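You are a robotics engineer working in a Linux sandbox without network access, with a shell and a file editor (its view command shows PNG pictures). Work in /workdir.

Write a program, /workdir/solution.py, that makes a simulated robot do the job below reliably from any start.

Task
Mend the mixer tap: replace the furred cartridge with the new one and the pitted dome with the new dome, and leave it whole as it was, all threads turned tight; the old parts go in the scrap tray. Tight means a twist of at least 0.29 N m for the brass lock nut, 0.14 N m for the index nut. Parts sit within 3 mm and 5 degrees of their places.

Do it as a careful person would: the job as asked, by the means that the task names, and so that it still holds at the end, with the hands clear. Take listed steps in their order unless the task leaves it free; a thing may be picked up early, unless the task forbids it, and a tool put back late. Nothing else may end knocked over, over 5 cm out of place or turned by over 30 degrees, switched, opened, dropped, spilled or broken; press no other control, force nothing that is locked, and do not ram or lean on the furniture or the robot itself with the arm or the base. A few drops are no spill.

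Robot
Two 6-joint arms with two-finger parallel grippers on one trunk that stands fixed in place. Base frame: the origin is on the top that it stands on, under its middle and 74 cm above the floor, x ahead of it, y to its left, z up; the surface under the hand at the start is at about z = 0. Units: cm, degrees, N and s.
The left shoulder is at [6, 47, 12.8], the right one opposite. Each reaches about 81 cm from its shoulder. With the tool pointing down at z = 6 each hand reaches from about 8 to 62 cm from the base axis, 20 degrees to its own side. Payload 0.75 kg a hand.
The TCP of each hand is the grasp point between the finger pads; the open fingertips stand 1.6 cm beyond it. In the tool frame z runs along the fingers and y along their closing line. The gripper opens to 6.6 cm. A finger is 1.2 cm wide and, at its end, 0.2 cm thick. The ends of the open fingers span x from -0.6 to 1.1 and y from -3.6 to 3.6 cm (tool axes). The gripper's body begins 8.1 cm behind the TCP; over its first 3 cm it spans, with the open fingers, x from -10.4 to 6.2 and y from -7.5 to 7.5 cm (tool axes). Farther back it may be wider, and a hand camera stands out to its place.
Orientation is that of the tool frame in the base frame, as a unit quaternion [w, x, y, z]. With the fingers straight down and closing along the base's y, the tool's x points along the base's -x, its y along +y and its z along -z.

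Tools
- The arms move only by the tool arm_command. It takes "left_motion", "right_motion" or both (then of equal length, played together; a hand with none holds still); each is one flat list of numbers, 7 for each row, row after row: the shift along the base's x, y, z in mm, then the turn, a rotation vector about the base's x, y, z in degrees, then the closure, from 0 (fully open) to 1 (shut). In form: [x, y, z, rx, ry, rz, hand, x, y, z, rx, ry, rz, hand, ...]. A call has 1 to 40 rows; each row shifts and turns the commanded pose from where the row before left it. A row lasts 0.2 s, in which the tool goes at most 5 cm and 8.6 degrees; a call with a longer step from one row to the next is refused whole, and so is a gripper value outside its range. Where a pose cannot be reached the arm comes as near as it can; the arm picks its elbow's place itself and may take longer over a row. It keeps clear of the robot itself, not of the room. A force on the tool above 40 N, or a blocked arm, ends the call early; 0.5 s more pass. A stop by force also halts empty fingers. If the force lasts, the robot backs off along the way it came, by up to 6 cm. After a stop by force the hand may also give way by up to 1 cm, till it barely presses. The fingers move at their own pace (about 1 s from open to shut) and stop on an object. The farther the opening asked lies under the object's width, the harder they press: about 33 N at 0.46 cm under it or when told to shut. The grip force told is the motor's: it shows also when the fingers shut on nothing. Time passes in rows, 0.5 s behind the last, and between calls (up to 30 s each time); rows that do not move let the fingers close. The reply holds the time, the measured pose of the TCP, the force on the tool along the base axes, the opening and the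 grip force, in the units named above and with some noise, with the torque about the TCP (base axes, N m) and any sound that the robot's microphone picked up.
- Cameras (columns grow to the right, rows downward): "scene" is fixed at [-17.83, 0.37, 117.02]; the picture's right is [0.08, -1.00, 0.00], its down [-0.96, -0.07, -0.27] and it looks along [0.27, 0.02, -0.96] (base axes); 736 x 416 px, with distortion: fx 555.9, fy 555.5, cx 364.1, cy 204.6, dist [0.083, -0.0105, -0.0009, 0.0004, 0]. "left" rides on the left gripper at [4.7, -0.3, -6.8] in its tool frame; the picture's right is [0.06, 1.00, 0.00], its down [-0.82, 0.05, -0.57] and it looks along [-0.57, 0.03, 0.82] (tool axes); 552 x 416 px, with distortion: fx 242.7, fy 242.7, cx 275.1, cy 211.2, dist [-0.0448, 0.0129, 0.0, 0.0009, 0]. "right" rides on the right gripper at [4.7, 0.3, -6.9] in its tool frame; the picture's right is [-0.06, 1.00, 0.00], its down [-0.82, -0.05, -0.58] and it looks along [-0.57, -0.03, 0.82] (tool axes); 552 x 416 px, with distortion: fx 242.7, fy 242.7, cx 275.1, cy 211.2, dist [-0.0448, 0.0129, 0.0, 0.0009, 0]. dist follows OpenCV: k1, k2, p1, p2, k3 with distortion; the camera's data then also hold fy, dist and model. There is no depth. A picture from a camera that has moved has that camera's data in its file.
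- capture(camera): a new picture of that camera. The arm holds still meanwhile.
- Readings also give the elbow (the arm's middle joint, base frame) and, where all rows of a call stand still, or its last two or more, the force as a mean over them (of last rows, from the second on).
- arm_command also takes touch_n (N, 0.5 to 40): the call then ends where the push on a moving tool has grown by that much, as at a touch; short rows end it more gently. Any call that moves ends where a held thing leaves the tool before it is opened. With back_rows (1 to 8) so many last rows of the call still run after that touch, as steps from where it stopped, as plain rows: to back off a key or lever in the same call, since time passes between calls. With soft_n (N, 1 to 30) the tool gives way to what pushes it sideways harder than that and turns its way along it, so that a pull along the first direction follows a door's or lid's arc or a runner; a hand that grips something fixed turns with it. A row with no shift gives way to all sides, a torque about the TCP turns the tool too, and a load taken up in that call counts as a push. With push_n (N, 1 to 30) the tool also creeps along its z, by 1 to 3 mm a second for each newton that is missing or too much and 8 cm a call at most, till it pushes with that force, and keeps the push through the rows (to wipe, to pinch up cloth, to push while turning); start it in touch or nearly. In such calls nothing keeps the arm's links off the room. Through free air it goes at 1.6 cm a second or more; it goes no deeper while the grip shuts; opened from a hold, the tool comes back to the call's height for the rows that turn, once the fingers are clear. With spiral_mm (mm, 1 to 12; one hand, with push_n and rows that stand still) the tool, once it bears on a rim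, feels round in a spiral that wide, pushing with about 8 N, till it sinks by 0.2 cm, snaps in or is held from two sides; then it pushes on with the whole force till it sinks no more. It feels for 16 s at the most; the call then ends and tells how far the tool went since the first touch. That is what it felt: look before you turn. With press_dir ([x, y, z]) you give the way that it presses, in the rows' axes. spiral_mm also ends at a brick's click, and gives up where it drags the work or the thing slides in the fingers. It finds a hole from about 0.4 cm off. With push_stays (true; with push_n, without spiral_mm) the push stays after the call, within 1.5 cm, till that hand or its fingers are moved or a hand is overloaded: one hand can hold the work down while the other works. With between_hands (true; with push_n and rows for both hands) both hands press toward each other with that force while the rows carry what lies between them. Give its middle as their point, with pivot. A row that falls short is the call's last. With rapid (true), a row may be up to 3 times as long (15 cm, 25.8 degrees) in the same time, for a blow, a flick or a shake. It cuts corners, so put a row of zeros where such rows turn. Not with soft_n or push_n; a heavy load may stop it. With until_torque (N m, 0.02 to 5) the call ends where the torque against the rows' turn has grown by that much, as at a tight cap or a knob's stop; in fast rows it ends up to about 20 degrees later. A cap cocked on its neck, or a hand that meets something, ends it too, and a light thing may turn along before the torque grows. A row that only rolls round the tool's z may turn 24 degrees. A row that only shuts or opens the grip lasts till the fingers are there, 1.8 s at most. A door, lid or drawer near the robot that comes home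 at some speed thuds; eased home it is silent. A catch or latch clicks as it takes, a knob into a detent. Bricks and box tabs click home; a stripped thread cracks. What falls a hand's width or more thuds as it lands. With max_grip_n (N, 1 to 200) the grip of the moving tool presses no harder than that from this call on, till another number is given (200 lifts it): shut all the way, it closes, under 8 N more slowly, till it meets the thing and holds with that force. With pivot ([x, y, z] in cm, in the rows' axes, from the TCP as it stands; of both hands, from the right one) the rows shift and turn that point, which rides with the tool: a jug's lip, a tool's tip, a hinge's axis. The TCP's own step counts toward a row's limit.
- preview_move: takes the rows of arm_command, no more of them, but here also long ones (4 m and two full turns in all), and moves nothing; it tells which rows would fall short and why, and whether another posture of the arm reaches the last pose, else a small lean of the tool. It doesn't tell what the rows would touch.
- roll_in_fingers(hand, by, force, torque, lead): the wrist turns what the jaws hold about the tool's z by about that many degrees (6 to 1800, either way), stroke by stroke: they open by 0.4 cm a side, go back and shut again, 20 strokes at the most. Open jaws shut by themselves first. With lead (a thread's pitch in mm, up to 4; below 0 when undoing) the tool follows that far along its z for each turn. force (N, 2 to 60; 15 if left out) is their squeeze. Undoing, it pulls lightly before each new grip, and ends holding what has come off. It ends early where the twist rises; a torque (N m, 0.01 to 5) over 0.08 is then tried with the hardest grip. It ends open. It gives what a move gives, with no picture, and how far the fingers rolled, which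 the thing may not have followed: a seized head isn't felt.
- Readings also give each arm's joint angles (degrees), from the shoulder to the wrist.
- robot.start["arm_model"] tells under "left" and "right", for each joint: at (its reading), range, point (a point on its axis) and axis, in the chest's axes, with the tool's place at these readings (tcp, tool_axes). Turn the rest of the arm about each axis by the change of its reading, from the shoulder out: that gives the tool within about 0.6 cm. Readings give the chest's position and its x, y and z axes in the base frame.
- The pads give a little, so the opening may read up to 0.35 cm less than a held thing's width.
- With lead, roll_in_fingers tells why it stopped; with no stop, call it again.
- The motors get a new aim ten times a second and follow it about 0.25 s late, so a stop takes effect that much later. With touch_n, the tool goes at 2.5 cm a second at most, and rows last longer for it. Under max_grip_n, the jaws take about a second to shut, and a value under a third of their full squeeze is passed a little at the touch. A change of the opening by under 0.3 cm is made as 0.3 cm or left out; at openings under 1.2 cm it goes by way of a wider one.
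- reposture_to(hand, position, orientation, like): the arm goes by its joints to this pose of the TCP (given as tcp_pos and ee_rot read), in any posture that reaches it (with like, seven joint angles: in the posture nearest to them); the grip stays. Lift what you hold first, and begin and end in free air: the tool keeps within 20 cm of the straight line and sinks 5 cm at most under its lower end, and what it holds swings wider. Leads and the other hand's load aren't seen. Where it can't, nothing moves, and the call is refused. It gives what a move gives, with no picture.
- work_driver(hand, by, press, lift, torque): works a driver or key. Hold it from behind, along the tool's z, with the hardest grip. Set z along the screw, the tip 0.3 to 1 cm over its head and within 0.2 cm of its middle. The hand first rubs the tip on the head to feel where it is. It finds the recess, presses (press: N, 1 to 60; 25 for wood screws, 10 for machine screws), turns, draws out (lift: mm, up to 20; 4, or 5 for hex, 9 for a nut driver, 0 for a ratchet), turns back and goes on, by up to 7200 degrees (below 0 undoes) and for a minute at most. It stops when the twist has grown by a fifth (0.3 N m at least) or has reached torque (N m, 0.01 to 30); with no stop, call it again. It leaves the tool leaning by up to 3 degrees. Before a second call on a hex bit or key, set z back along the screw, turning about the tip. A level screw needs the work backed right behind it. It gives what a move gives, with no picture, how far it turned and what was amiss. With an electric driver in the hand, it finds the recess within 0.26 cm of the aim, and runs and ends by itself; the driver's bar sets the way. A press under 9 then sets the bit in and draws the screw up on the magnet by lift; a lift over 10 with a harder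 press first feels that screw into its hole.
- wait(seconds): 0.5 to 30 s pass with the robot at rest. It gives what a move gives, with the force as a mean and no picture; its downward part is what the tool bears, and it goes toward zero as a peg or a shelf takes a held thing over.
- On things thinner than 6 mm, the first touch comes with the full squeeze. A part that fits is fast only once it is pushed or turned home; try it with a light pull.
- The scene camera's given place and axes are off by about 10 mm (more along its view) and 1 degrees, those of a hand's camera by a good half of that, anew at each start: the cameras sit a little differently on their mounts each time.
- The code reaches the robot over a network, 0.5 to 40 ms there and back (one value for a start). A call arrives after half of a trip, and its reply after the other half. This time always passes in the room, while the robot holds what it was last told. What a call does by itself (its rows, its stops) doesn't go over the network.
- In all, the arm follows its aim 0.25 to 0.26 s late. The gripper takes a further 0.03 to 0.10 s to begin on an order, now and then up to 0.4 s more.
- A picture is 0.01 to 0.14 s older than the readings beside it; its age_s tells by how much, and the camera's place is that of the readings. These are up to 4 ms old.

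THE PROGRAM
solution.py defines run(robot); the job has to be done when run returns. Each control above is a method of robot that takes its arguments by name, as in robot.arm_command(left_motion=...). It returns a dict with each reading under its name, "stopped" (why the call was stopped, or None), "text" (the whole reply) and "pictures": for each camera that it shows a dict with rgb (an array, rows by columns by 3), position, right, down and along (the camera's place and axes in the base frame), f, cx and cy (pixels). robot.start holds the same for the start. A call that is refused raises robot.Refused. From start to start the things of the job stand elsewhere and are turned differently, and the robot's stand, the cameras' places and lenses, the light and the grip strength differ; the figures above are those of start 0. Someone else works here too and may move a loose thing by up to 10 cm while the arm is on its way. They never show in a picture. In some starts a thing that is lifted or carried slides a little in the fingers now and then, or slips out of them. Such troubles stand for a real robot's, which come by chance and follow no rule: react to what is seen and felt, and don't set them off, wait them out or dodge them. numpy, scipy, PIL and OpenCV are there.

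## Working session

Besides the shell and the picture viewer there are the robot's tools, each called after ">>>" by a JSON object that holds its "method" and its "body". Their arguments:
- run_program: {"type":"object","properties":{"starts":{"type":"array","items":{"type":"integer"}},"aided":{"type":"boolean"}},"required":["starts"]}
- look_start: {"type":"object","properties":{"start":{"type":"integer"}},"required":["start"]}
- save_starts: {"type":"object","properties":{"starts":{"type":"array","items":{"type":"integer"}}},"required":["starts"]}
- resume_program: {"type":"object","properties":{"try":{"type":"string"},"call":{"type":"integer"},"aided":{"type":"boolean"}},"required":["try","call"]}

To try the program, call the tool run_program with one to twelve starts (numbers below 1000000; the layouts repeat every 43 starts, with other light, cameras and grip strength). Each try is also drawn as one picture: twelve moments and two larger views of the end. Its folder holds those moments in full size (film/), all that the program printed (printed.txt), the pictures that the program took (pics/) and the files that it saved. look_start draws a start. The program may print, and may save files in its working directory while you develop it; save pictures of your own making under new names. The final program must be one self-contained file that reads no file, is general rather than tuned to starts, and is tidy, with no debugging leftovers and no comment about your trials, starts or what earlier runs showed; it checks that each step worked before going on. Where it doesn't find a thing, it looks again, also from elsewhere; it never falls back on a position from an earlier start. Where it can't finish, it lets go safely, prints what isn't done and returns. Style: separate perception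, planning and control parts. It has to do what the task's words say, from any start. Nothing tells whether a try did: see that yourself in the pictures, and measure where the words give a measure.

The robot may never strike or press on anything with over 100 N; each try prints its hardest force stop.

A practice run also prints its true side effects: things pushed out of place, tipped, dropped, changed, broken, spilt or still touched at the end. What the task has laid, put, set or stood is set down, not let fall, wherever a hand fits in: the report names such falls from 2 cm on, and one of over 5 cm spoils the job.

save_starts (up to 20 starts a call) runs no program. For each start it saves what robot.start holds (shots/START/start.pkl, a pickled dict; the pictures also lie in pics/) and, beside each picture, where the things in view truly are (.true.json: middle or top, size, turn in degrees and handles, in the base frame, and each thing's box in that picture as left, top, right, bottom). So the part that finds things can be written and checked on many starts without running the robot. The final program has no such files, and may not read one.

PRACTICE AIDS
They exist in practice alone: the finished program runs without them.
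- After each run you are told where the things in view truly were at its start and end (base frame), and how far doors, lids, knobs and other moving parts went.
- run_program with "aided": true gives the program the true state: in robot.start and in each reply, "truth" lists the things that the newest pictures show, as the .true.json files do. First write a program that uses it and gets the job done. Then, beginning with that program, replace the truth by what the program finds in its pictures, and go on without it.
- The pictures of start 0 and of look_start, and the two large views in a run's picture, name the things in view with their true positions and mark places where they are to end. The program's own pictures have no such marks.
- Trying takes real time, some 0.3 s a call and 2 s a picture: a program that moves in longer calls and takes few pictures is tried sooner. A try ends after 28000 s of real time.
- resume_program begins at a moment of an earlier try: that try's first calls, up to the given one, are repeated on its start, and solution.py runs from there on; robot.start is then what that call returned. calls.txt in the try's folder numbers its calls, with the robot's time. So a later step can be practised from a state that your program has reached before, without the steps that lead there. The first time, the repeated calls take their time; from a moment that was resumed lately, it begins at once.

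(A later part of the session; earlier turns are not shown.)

```bash
cd /workdir/dev && wc -l p*.py x_*.py && cat p0_geometry.py && cat p2_plan.py
```

```text
   287 p0_geometry.py
   635 p1_see.py
   385 p2_plan.py
   250 p3_arm.py
   414 p4_hand.py
   452 p5_job.py
    18 pv.py
    14 pz.py
    19 x_barred.py
   222 x_dev.py
   185 x_early.py
    27 x_exp.py
    15 x_gap.py
    35 x_guard.py
    20 x_left.py
    12 x_mast.py
     9 x_p.py
    74 x_probe.py
    13 x_probe_twist.py
     6 x_q.py
     8 x_run.py
    22 x_settle.py
    20 x_slip.py
  3142 total
"""Mend the mixer tap: new cartridge, new dome, threads tight, old parts in the scrap tray.

Lengths are in cm and angles in degrees. The file has four parts: geometry, perception,
planning and control; the job itself is at the end.
"""
import itertools
from collections import namedtuple
from contextlib import suppress

import cv2
import numpy as np
from scipy.optimize import least_squares
from scipy.spatial import cKDTree
from scipy.spatial.transform import Rotation


class Trouble(Exception):
    """A step did not work."""


class Stopped(Trouble):
    """The robot ended a move early."""


class Barred(Stopped):
    """The robot ended a move that came too near its own mast."""


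class Cramped(Trouble):
    """The hand has no room at a loose part."""


# ======================================================================================
# Geometry
# ======================================================================================

UP = np.array([0.0, 0.0, 1.0])
FINGERS_DOWN = np.diag([-1.0, 1.0, -1.0])
MAX_OPENING = 6.6


def turn(rotvec):
    """Rotation matrix of a rotation vector in degrees."""
    return cv2.Rodrigues(np.radians(np.asarray(rotvec, float)))[0]


def rotvec_of(matrix):
    return Rotation.from_matrix(matrix).as_rotvec(degrees=True)


def unit(vector):
    return vector / np.linalg.norm(vector, axis=-1, keepdims=True)


def wrap(angle):
    return (angle + 180.0) % 360.0 - 180.0


def heading(vector):
    return float(np.degrees(np.arctan2(vector[1], vector[0])))


def level(angle):
    """Level unit vector with this heading."""
    return np.array([np.cos(np.radians(angle)), np.sin(np.radians(angle)), 0.0])


def at_height(point, z):
    return np.array([point[0], point[1], z], float)


def nearest_rotation(matrix):
    u, _, vt = np.linalg.svd(matrix)
    return u @ vt


class Pose(namedtuple("Pose", "p R")):
    """A frame: its origin and its axes (columns)."""

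    def __matmul__(self, other):
        return Pose(self.p + self.R @ other.p, self.R @ other.R)

    def inverse(self):
        return Pose(-self.R.T @ self.p, self.R.T)

    def to_world(self, points):
        return np.asarray(points, float) @ self.R.T + self.p

    def to_local(self, points):
        return (np.asarray(points, float) - self.p) @ self.R

    def shifted(self, shift):
        return Pose(self.p + shift, self.R)


def hand_pose(point, yaw, pitch=0.0):
    """Fingers down, the camera looking toward `yaw`; `pitch` swings the fingers that way."""
    return Pose(np.array(point, float), turn(UP * yaw) @ turn([0, -pitch, 0]) @ FINGERS_DOWN)


def leans(pose):
    """Whether a part at this pose is clearly off the upright."""
    return pose.R[2, 2] < np.cos(np.radians(5.0))


def on_side(pose):
    return abs(pose.R[2, 2]) < 0.5


def by_ends(hold):
    """Whether the fingers close along the axis of a part that has this pose in the hand."""
    return abs(hold.R[1, 2]) > 0.7


def yaw_of(pose):
    return heading(pose.R[:, 1]) - 90.0


class Chain:
    """Kinematics of one arm, from the robot's own description; both arms count their angles alike."""

    JOINTS = [0, 1, 3, 4, 5, 6]
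    STRAIGHT_ELBOW, BENT_ELBOW, STRAIGHT_WRIST = 14.0, 26.0, 12.0

    def __init__(self, start, side):
        self.side = side
        model = start["arm_model"][side]
        chest = np.array(start["chest position"], float)
        mirror = np.sign(model["axis"][0][2])
        self.signs = np.array([mirror, 1, 1, mirror, 1, mirror])
        self.zero = np.array(model["at"])[self.JOINTS] * self.signs
        self.limits = np.sort(np.array(model["range"])[self.JOINTS] * self.signs[:, None])
        self.points = np.array(model["point"])[self.JOINTS] + chest
        self.axes = unit(np.array(model["axis"])[self.JOINTS]) * self.signs[:, None]
        across = unit(np.cross(self.axes[5], model["tool_axes"][0]))
        tcp = self.points[5] + self.axes[5] * (self.axes[5] @ (model["tcp"] + chest - self.points[5]))
        self.tool = Pose(tcp, np.c_[np.cross(across, self.axes[5]), across, self.axes[5]])
        self.shifted = np.zeros(3)

    @property
    def shoulder(self):
        return self.points[1]

    def shift(self, by):
        """Have the arm stand elsewhere than the robot's own readings take it to."""
        self.points, self.tool, self.shifted = self.points + by, self.tool.shifted(by), self.shifted + by

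    def links(self, q):
        """The tool's pose, and a point on and the direction of each joint's axis."""
        frame, points, axes = Pose(np.zeros(3), np.eye(3)), [], []
        for point, axis, angle in zip(self.points, self.axes, q - self.zero):
            points.append(frame.to_world(point))
            axes.append(frame.R @ axis)
            rotation = turn(axis * angle)
            frame = frame @ Pose(point - rotation @ point, rotation)
        return frame @ self.tool, np.array(points), np.array(axes)

    def forward(self, q):
        return self.links(q)[0]

    def inverse(self, goal, seed):
        """Joint angles near `seed` that put the tool at `goal`, or None."""
        q, lever = np.array(seed, float), 20.0
        for _ in range(40):
            pose, points, axes = self.links(q)
            error = np.r_[goal.p - pose.p, np.radians(rotvec_of(goal.R @ pose.R.T)) * lever]
            if np.linalg.norm(error) < 1e-3:
                return q
            jacobian = np.r_[np.cross(axes, pose.p - points).T, axes.T * lever]
            step = np.degrees(np.linalg.solve(jacobian.T @ jacobian + 0.05 * np.eye(6), jacobian.T @ error))
            q += step * min(1.0, 20.0 / np.abs(step).max())
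        return None

    def joints_in(self, reply):
        """The joint readings of a reply, refined by its finer reading of the tool's place."""
        q = np.array(reply[self.side + "_joint angles"])[self.JOINTS] * self.signs
        pose, points, axes = self.links(q)
        jacobian = np.radians(np.cross(axes, pose.p - points).T)
        gap = reply[self.side + "_tcp_pos"] + self.shifted - pose.p
        return q + jacobian.T @ np.linalg.solve(jacobian @ jacobian.T + 0.02 * np.eye(3), gap)


class Lens:
    def __init__(self, picture):
        self.matrix = np.array([[picture["f"], 0, picture["cx"]],
                                [0, picture.get("fy", picture["f"]), picture["cy"]], [0, 0, 1.0]])
        self.dist = np.array(picture.get("dist", np.zeros(5)), float)
        self.f = float(picture["f"])

    def project(self, points):
        """Pixels of points given in the camera's frame."""
        depth = np.maximum(points[..., 2], 0.3)
        x, y = points[..., 0] / depth, points[..., 1] / depth
        k1, k2, p1, p2, k3 = self.dist
        r2 = np.minimum(x * x + y * y, 3.0)
        gain = 1 + r2 * (k1 + r2 * (k2 + r2 * k3))
        u = x * gain + 2 * p1 * x * y + p2 * (r2 + 2 * x * x)
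        v = y * gain + p1 * (r2 + 2 * y * y) + 2 * p2 * x * y
        return np.stack([u * self.matrix[0, 0] + self.matrix[0, 2], v * self.matrix[1, 1] + self.matrix[1, 2]], -1)

    def rays(self, pixels):
        flat = cv2.undistortPoints(np.array(pixels, float).reshape(-1, 1, 2), self.matrix, self.dist).reshape(-1, 2)
        return np.c_[flat, np.ones(len(flat))]


def given_pose(picture):
    axes = np.array([picture["right"], picture["down"], picture["along"]], float).T
    return Pose(np.array(picture["position"], float), nearest_rotation(axes))


class ArmModel:
    """An arm with the errors of its joint readings and of its camera's mount put right."""

    def __init__(self, start, side):
        self.chain = Chain(start, side)
        picture = start["pictures"][side]
        self.lens = Lens(picture)
        self.given_mount = self.chain.forward(self.chain.joints_in(start)).inverse() @ given_pose(picture)
        self.errors = np.zeros(12)

    @property
    def offsets(self):
        return self.errors[:6]

    def mount(self, errors=None):
        errors = self.errors if errors is None else errors
        return Pose(self.given_mount.p + errors[6:9], self.given_mount.R @ turn(errors[9:12]))

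    def tool(self, q, errors=None):
        return self.chain.forward(q + (self.errors if errors is None else errors)[:6])

    def camera(self, q, errors=None):
        return self.tool(q, errors) @ self.mount(errors)

    def allows(self, q):
        low, high = self.chain.limits.T
        bent = q[2] >= Chain.STRAIGHT_ELBOW and q[4] >= Chain.STRAIGHT_WRIST
        return bent and bool(np.all((q > low + 2) & (q < high - 1.5)))

    def joints_for(self, goal):
        """The joint readings at which the tool is at `goal`, or None."""
        swing = heading(goal.p - self.chain.shoulder)
        q = self.chain.inverse(goal, [swing, 15, 75, 0, 85, wrap(swing - yaw_of(goal))])
        if q is None:
            return None
        q = wrap(q - self.offsets)
        return q if self.allows(q) else None

    def at_ease(self, pose):
        """Whether the arm reaches this pose with its elbow bent enough for fine moves."""
        q = self.joints_for(pose)
        return q is not None and q[2] >= Chain.BENT_ELBOW

    def reaching(self, pose, bend=Chain.BENT_ELBOW):
        """`pose` with the fingers swung outward as far as it takes to reach it, or None.

        If that can be done, the elbow is to be bent by at least `bend` there."""
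        axis = level(heading(pose.p - self.chain.shoulder) - 90)
        reached = None
        for lean in range(0, 51, 5):
            option = Pose(pose.p, turn(axis * lean) @ pose.R)
            q = self.joints_for(option)
            if q is not None and q[2] >= bend:
                return option
            if q is not None:
                reached = reached or option
        return reached

    def line(self, q, goal, step):
        """Joint readings along the straight way from `q` to `goal`, or None."""
        end = self.joints_for(goal)
        if end is None:
            return None
        first, last = (self.tool(np.r_[joints[:5], 0.0]) for joints in (q, end))
        swing = rotvec_of(last.R @ first.R.T)
        turning = np.linalg.norm(swing) + abs(end[5] - q[5])
        count = int(max(np.linalg.norm(last.p - first.p) / step, turning / 7.5)) + 1
        path, seed = [], np.r_[q[:5], 0.0] + self.offsets
        seed[2] = max(seed[2], Chain.BENT_ELBOW)  # from a straight elbow the search may bend it the wrong way
        for share in np.arange(1, count + 1) / count:
            seed = self.chain.inverse(Pose(first.p + (last.p - first.p) * share, turn(swing * share) @ first.R), seed)
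            if seed is None:
                return None
            path.append(np.r_[(seed - self.offsets)[:5], q[5] + (end[5] - q[5]) * share])
        low, high = self.chain.limits.T
        smooth = np.abs(np.diff([q, *path, end], axis=0)).max() < 30
        return path if smooth and np.all((low < path) & (path < high)) else None


# ======================================================================================
# Planning
# ======================================================================================

Grasp = namedtuple("Grasp", "pose room cost")

Thread = namedtuple("Thread", "pitch turns tight")
THREADS = {LOCK_NUT: Thread(0.15, 3.0, 0.29), INDEX_NUT: Thread(0.08, 4.5, 0.14)}

# How a part goes onto the tap: the height at which its foot would catch if it were off centre,
# the height below which it may be let go, and the push that it may take to get there.
Fitting = namedtuple("Fitting", "entry deep force")
FITTINGS = {NEW_CARTRIDGE: Fitting(13.9, 13.65, 22.0), LOCK_NUT: Fitting(15.9, 13.85, 4.0),
            NEW_DOME: Fitting(16.3, 13.3, 5.0), LEVER: Fitting(20.6, 17.7, 10.0), INDEX_NUT: Fitting(20.6, 20.4, 2.0)}

# Turns and pitches of the hand at a fallen part: those from which it can tip the part up, and those that only move it.
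TIPPING, MOVING = [(0, 50), (180, -40)], list(itertools.product((0, 180), (0, 20, -20, 35, -35)))
LEVER_LENGTH, ROCKING = 9.4, 42.0

# Where the fingertips press on a push fit: the height of a face above its foot, and their opening.
Push = namedtuple("Push", "face opening")
PUSHES = {NEW_CARTRIDGE: Push(5.2, 2.75), LEVER: Push(2.4, 1.8)}


def column(centre, radius, top, bottom=0.0):
    """Points on the wall of an upright cylinder."""
    ring = np.array([level(a) for a in np.arange(0, 360, min(60.0, 40.0 / radius))]) * radius
    return np.vstack([ring + at_height(centre, z) for z in np.arange(top, bottom, -1.0)])


def slab(pose, xs, ys, top):
    """Points that fill the upper part of a block."""
    sides = [np.linspace(low, high, int(high - low) + 2) for low, high in (xs, ys)]
    return pose.to_world(list(itertools.product(*sides, np.arange(top, max(0, top - 4), -1.5))))


def middle_of(part, pose):
    return pose.to_world(UP * part.shape.height / 2)


def surface(shape, pose):
    bars = [np.linspace(first, last, 10) for first, last in shape.bars]
    walls = [column((0, 0), r, z, z - 0.1) for r, z, _ in shape.walls[::3]]
    return pose.to_world(np.vstack([ring[::3] for ring, _, _ in shape.rings] + walls + bars + [UP * shape.face]))


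MAST = np.vstack([column(MAST_PLACE, 5.1, 4.2), column(MAST_PLACE, 4.4, 6.5, 4), column(MAST_PLACE, 3.3, 10.5, 6),
                  *[column(MAST_PLACE - [0.36 * (z - 8), 0, 0], 2.3, z, z - 1) for z in range(11, 50)]])


class Bench:
    """What is known of the work place: the tap, the parts, and where the top is bare."""

    LOW, EASEL_HEIGHT, EASEL_SLOPE = 3.0, 29.0, 2.75
    MOST_PROUD = 3.5

    def __init__(self):
        self.tap, self.tray, self.lever_heading = None, None, None
        self.mounted = [OLD_CARTRIDGE, LOCK_NUT, OLD_DOME, LEVER, INDEX_NUT]
        self.proud = 0.0  # how far the topmost part stands above its seat
        self.loose, self.fallen = {}, set()  # a fallen part may lie any way up
        xs, ys = np.meshgrid(np.arange(-14.0, 80), np.arange(-72.0, 48), indexing="ij")
        self.cells = np.stack([xs, ys, np.zeros_like(xs)], -1)
        self.seen, self.bare, self.white, self.easel = (np.zeros(self.cells.shape[:2], bool) for _ in range(4))

    def note(self, view):
        near = np.linalg.norm(self.cells - view.camera.p, axis=2) < 3.2 * view.camera.p[2]
        self.seen |= near & (view.sees(self.cells) > 0.9)
        self.bare |= near & (view.shows("wood", self.cells) > 0.6)
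        self.white |= near & (view.shows("white", self.cells) > 0.5)

    def seat(self, part, axis=None):
        return standing(at_height(self.tap.p if axis is None else axis, part.seat), self.lever_heading)

    def put_on(self, part, foot):
        self.mounted.append(part)
        self.proud = float(np.clip(foot - part.seat, 0.0, self.MOST_PROUD))
< truncated lines 392-434 >
...ite, 5), 7)
        for patch in patches(self.easel & (ahead < 62)):
            self.easel |= convex(patch | (white & (ahead < 62) & grown(patch, 21)))

    def clutter(self):
        """Points on the easel, whose near face slopes back, and on whatever else covers the top."""
        tops = np.minimum(self.LOW + self.EASEL_SLOPE * np.cumsum(self.easel, axis=0), self.EASEL_HEIGHT)
        rim = self.easel & grown(~self.easel, 3)
        return np.vstack([self.cells[opened(self.covered(), 2)] + UP * self.LOW,
                          *[self.cells[rim & (tops > z)] + UP * z for z in np.arange(self.LOW, self.EASEL_HEIGHT, 2.0)],
                          (self.cells + UP * tops[..., None])[:, ::2][self.easel[:, ::2]]])

    def obstacles(self, without=None):
        return np.vstack([self.things(without), self.clutter()]) if self.tap else np.zeros((0, 3))

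    def hazards(self, spot):
        """The obstacles for a hand that comes low over an unknown thing: any clutter near it may be tall."""
        clutter = self.clutter()
        near = clutter[np.linalg.norm((clutter - spot)[:, :2], axis=1) < 15]
        return np.vstack([self.obstacles(), *[near + UP * z for z in range(3, 16, 3)]])

    def in_tray(self, points, margin=0.0):
        if self.tray is None:
            return np.zeros(np.shape(points)[:-1], bool)
        return np.abs(self.tray.to_local(points)[..., :2]).max(-1) < TRAY_HALF - margin

    def ground(self, point):
        """The point of the top, or of the tray's floor, below this one."""
        return at_height(point, TRAY_FLOOR if self.in_tray(point) else 0.0)

    def room_for(self, part, points):
        """How far these points lie, seen from above, from anything but this part."""
        return cKDTree(self.obstacles(part)[:, :2]).query(points[..., :2])[0]

    def neighbours(self, part):
        """The other loose parts that may be in the way of a hand at this one, the most troublesome first."""
        middle = middle_of(part, self.loose[part])
        points = {other: surface(other.shape, pose) for other, pose in self.loose.items() if other is not part}
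        room = {other: np.min(np.linalg.norm((some - middle)[:, :2], axis=1) - 0.6 * some[:, 2])
                for other, some in points.items()}
        return sorted((other for other in room if room[other] < part.shape.radius + 3.0), key=room.get)

    def vacant(self, part, middle):
        """The cells of the top and of the tray around `middle` on which nothing but this part is known to be."""
        cells = self.cells[(self.bare | self.in_tray(self.cells)) & ~self.easel]
        return cells[(self.room_for(part, cells) > 1.2) & (np.linalg.norm(cells - middle, axis=1) < 20)]

    def parking_spots(self, part, shoulder, avoid):
        """Roomy bare spots within easy reach, as the poses that the part is to have there; the best first."""
        points = np.vstack([self.obstacles(part), self.cells[~self.bare], *avoid])
        heights = np.minimum(points[:, 2], 12.0)
        trees = [(cKDTree(points[heights >= z][:, :2]), 0.3 * z) for z in (0, 4, 10)]
        spots = self.cells[self.bare]
        reach = np.linalg.norm((spots - shoulder)[:, :2], axis=1)
        inboard = (spots[:, 0] > shoulder[0]) & (np.abs(spots[:, 1]) < abs(shoulder[1]) + 10)
        spots = spots[(reach > 25) & (reach < 45) & inboard & ~self.in_tray(spots)]
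        options = []
        for turned in (40, -40, 80, -80) if len(part.shape.bars) else (0,):
            yaws = np.arctan2(*(spots - shoulder).T[1::-1]) + np.radians(turned)
            ends = spots + np.c_[np.cos(yaws), np.sin(yaws), 0 * yaws] * (6.0 if len(part.shape.bars) else 0.0)
            room = np.min([tree.query(some[:, :2])[0] - extra for tree, extra in trees for some in (spots, ends)], 0)
            merit = np.minimum(room, 9.0) - 0.06 * np.linalg.norm(spots - self.tap.p, axis=1) - 0.005 * abs(turned)
            options += [(merit[k], room[k], spots[k], np.degrees(yaws[k])) for k in np.argsort(merit)[-1:]]
        options.sort(key=lambda option: -option[0])
        return [standing(spot, yaw) for _, room, spot, yaw in options if room > part.shape.radius + 1.5]

    def tray_spot(self, part):
        """The corner of the tray that is farthest from what lies in it."""
        inset = TRAY_HALF - part.shape.radius - 1.3
        corners = self.tray.to_world([(x, y, TRAY_FLOOR) for x in (inset, -inset) for y in (inset, -inset)])
        others = [pose.p for other, pose in self.loose.items() if other is not part and self.in_tray(pose.p)]
        return max(corners, key=lambda corner: np.linalg.norm(corner - (others or [self.tap.p]), axis=1).min())


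def clearance(model, q, opening, obstacles):
    """The least distance from the hand and the arm at these joint readings to the obstacles and the top."""
    tool, joints, _ = model.chain.links(q + model.offsets)
    half = opening / 2
    boxes = np.array([[-0.6, 1.1, half, half + 0.6, 0.6, 1.6], [-1.1, 1.4, half, half + 1.3, -1.0, 0.6],
                      [-1.9, 2.0, half, half + 2.3, -3.2, -1.0], [-2.9, 2.9, half, half + 2.7, -7.8, -3.2],
                      [-2.5, 2.5, 0, 7.6, -11.0, -7.7], [3.0, 6.3, 0, 1.4, -10.5, -7.0],
                      [-11.5, -3.0, 0, 2.7, -14.5, -9.3], [-3.6, 3.6, 0, 3.6, -24.0, -8.5]])
    local = tool.to_local(obstacles)
    local = local[np.abs(local + [0, 0, 10]).max(1) < 18]
    local[:, 1] = np.abs(local[:, 1])
    outside = np.maximum(boxes[:, None, 0::2] - local, local - boxes[:, None, 1::2])
    room = (np.linalg.norm(np.maximum(outside, 0), axis=2) + np.minimum(outside.max(2), 0)).min(initial=10.0)
    body = [corner for x0, x1, _, y, z0, z1 in boxes[4:] for corner in itertools.product((x0, x1), (-y, y), (z0, z1))]
    room = min(room, tool.to_world(body)[:, 2].min())
    high = obstacles[obstacles[:, 2] > 8]
    for first, last in ((joints[1], joints[2]), (joints[2], joints[4])):
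        share = np.clip((high - first) @ (last - first) / np.sum((last - first) ** 2), 0, 1)
        room = min(room, np.linalg.norm(high - first - share[:, None] * (last - first), axis=1).min(initial=14.0) - 4.0)
    return room


def room_on_way_up(model, pose, opening, obstacles):
    """The least clearance at this pose and on the way from it up to the height of crossings."""
    q, above = model.joints_for(pose), model.reaching(Pose(at_height(pose.p, max(pose.p[2], 24.0)), pose.R))
    path = above and model.line(q, above, 2.5)
    return min(clearance(model, joints, opening, obstacles) for joints in [q, *path]) if path else -np.inf


def choose_grasp(model, obstacles, poses, opening, rise):
    """The roomiest, plainest of these poses of the hand from which it can rise by so much; or None."""
    def fuss(pose):
        slant = np.degrees(np.arccos(min(-pose.R[2, 2], 1.0)))
        return 0.025 * slant + 0.002 * abs(wrap(yaw_of(pose) - heading(pose.p - model.chain.shoulder)))

    best = None
    for pose in sorted(poses, key=fuss):
        if best and best.cost < fuss(pose) - 2.5:
            break
        q = model.joints_for(pose)
        if q is None or abs(q[5]) > 165 or model.joints_for(pose.shifted(UP * rise)) is None:
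            continue
        room = clearance(model, q, opening, obstacles)
        cost = fuss(pose) - min(room, 2.5) + 2 * max(0.0, 1.2 - room)
        if best is None or cost < best.cost:
            best = Grasp(pose, room, cost)
    return best


def low_grasp(model, obstacles, part, contact, attitudes):
    """A free pose of the hand, with one of these yaws and pitches, whose fingertips close on `contact`; or None."""
    tips = Pose(np.array([-0.25, 0, -1]), np.eye(3))
    poses = [hand_pose(at_height(contact, max(contact[2], 1.25)), yaw, pitch) @ tips for yaw, pitch in attitudes]
    grasp = choose_grasp(model, obstacles, poses, part.opening, 5.0)
    return grasp.pose if grasp and room_on_way_up(model, grasp.pose, part.opening, obstacles) > 0.2 else None


def fallen_grasp(model, obstacles, part, place, attitudes):
    """A grasp on the wall of a part that lies on its side or upside down, in one of these attitudes; or None.

    Fingers that slant toward the part's foot can tip it up by a quarter turn."""
    if part is LEVER:
        askew = () if on_side(place) else (0, 35, -35) if attitudes is MOVING else (0,)
        yaws = [heading(place.R[:, 0]) + angle for angle in askew]
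    else:
        yaws = [heading(-place.R[:, 2])] if on_side(place) else range(0, 360, 15)
    return low_grasp(model, obstacles, part, place.to_world(UP * (part.grip - 1.0)),
                     [(yaw + turned, pitch) for yaw in yaws for turned, pitch in attitudes])


def end_grasp(model, obstacles, part, place):
    """A grasp on the two ends of a short part that lies on its side, above its middle; or None."""
    if not on_side(place) or part.shape.height > part.width:
        return None
    return low_grasp(model, obstacles, part, middle_of(part, place) + UP * 0.7,
                     [(heading(place.R[:, 2]) + 90 + turned, pitch) for turned, pitch in MOVING if abs(pitch) < 30])


def tipping_grasps(model, obstacles, part, place):
    """The poses of the hand that it takes to tip the part up where it lies: for the lever two, else one; or None."""
    if part is not LEVER:
        grasps = [fallen_grasp(model, obstacles, part, place, TIPPING)]
    elif cKDTree(obstacles[obstacles[:, 2] > 4, :2]).query(surface(part.shape, place)[:, :2])[0].min() > 5:
        grasps = [fallen_grasp(model, obstacles, part, place, [attitude]) for attitude in TIPPING]
    else:
        return None
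    return grasps if all(grasps) else None


def lever_swing(place, last):
    """Poses of the hand, ending near `last`, that swing the lever's hub down to `place` about the tip of its bar."""
    along = level(heading(place.R[:, 0]))
    hub = at_height(place.to_world(UP * (LEVER.grip - 1.0)), 1.4)
    poses = []
    for slope in np.arange(66.0, 10.0, -2.5):
        flatter = turn(np.cross(along, UP) * max(slope - 30.0, 0.0) * 0.45)
        angle = np.radians(slope)
        moved = at_height(hub, 0) + LEVER_LENGTH * (along * (1 - np.cos(angle)) + UP * np.sin(angle))
        poses.append(Pose(moved + flatter @ (last.p - hub), flatter @ last.R))
    return poses


def upright_pitch(hold):
    """The pitch of the hand at which a part that it holds this way stands upright."""
    return float(np.degrees(np.arctan2(-hold.R[0, 2], -hold.R[2, 2])))


def resting_poses(part, hold, spot, yaws):
    """Poses of a held part on `spot`, as nearly upright as the hand can bring it.

    Held by its ends, it is put on the edge of its foot, so that it rocks upright when the fingers draw back."""
    if by_ends(hold):
        lean = turn([-np.sign(hold.R[2, 1]) * ROCKING, 0, 0])
        foot = spot + UP * part.shape.radius * np.sin(np.radians(ROCKING))
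        return [Pose(foot, turn(UP * yaw) @ lean) for yaw in yaws]
    tip = min((0, 90, -90, 180), key=lambda angle: max(abs(wrap(upright_pitch(hold) + angle - 7)), 55))
    return [resting(part.shape, spot, turn(UP * (yaw + tip)) @ turn(-hold.R[1] * tip)) for yaw in yaws]


def leaning_grasp(model, part, place):
    """A grasp of a leaning part whose fingers close square to its axis, along a line as level as can be."""
    contact = place.to_world(UP * (part.grip - 1.0))
    angles = range(55, 126, 5) if part is LEVER else range(0, 180, 5)
    across = min((place.R @ level(angle) for angle in angles), key=lambda line: abs(line[2]))
    for share, closing in itertools.product((1.0, 0.5, 0.0), (across, -across)):
        down = -share * place.R[:, 2] - (1 - share) * UP
        down = unit(down - closing * (down @ closing))
        grasp = Pose(contact - down, np.c_[np.cross(closing, down), closing, down])
        if all(model.joints_for(grasp.shifted(UP * rise)) is not None for rise in (0.0, 3.0)):
            return grasp
    raise Trouble(f"the fingers can't get at the {part.name}")


def viewpoint(model, obstacles, target, yaw, slant, height, sides):
    """A free pose, this high or higher, whose camera sees `target` over the fingers, off centre by one of `sides`."""
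    sides = sorted(sides, key=lambda side: np.linalg.norm(target + level(yaw + 90) * side - model.chain.shoulder))
    pitches = sorted(range(0, 46, 5), key=lambda pitch: abs(pitch - slant))
    for extra, pitch, side in itertools.product((0, 5, 10, 15), pitches, sides):
        pose = hand_pose(at_height(target, height + extra), yaw, pitch)
        camera = (pose @ model.mount()).p
        ahead = (camera[2] - target[2]) * np.tan(np.radians(pitch + 13)) - (pose.p - camera) @ level(yaw)
        pose = pose.shifted(level(yaw + 90) * side - level(yaw) * ahead)
        q = model.joints_for(pose)
        cramped = np.linalg.norm((pose.p - model.chain.shoulder)[:2]) < 14
        if q is None or q[2] < Chain.BENT_ELBOW or abs(q[0]) > 105 or cramped:
            continue
        if room_on_way_up(model, pose, MAX_OPENING, obstacles) > 2:
            return pose
    return None


def survey_poses(model):
    """High poses whose pictures cover the top around the arm: first the far part, then the near one."""
    shoulder = at_height(model.chain.shoulder, 0)
    inward = -np.sign(shoulder[1])
    stations = [(30, 30, 35), (30, 60, 35), (30, 90, 35), (30, 95, 0), (30, 60, 0), (18, 70, 0), (18, 25, 0),
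                (30, 25, 0), (30, -10, 0)]
    return [hand_pose(shoulder + level(inward * swing) * reach + UP * 35, inward * swing, pitch)
            for reach, swing, pitch in stations]


def rest_pose(model):
    return hand_pose(at_height(model.chain.shoulder, 36) + level(0) * 24, 0)


def crossing(model, q, goal, height, opening, obstacles):
    """The two poses above the start and the goal between which the hand crosses, as low as is safe; or None."""
    start, best = model.tool(q), (-np.inf, None)
    for extra in (0, 4, 8, 12):
        z = max(height + extra, min(start.p[2], 36.0), goal.p[2])
        vias = [model.reaching(Pose(at_height(pose.p, z), pose.R)) for pose in (start, goal)]
        path = model.line(model.joints_for(vias[0]), vias[1], 2.5) if all(vias) else None
        to_mast = [clearance(model, joints, opening, MAST) for joints in path or ()]
        if path and min(to_mast) >= min(to_mast[0], 1.5):
            room = min(clearance(model, joints, opening, obstacles) for joints in path) if len(obstacles) else 10.0
            if room > best[0] + 0.3:
                best = (room, vias)
            if room > 1.2:
                break
    return best[1]


def route(model, q, goal, *conditions):
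    """The poses to pass on the way to `goal`: straight across, or else by way of the rest pose; or None."""
    vias = crossing(model, q, goal, *conditions)
    if vias:
        return vias
    first = crossing(model, q, rest_pose(model), *conditions)
    second = first and crossing(model, model.joints_for(first[1]), goal, *conditions)
    return second and first + second
```

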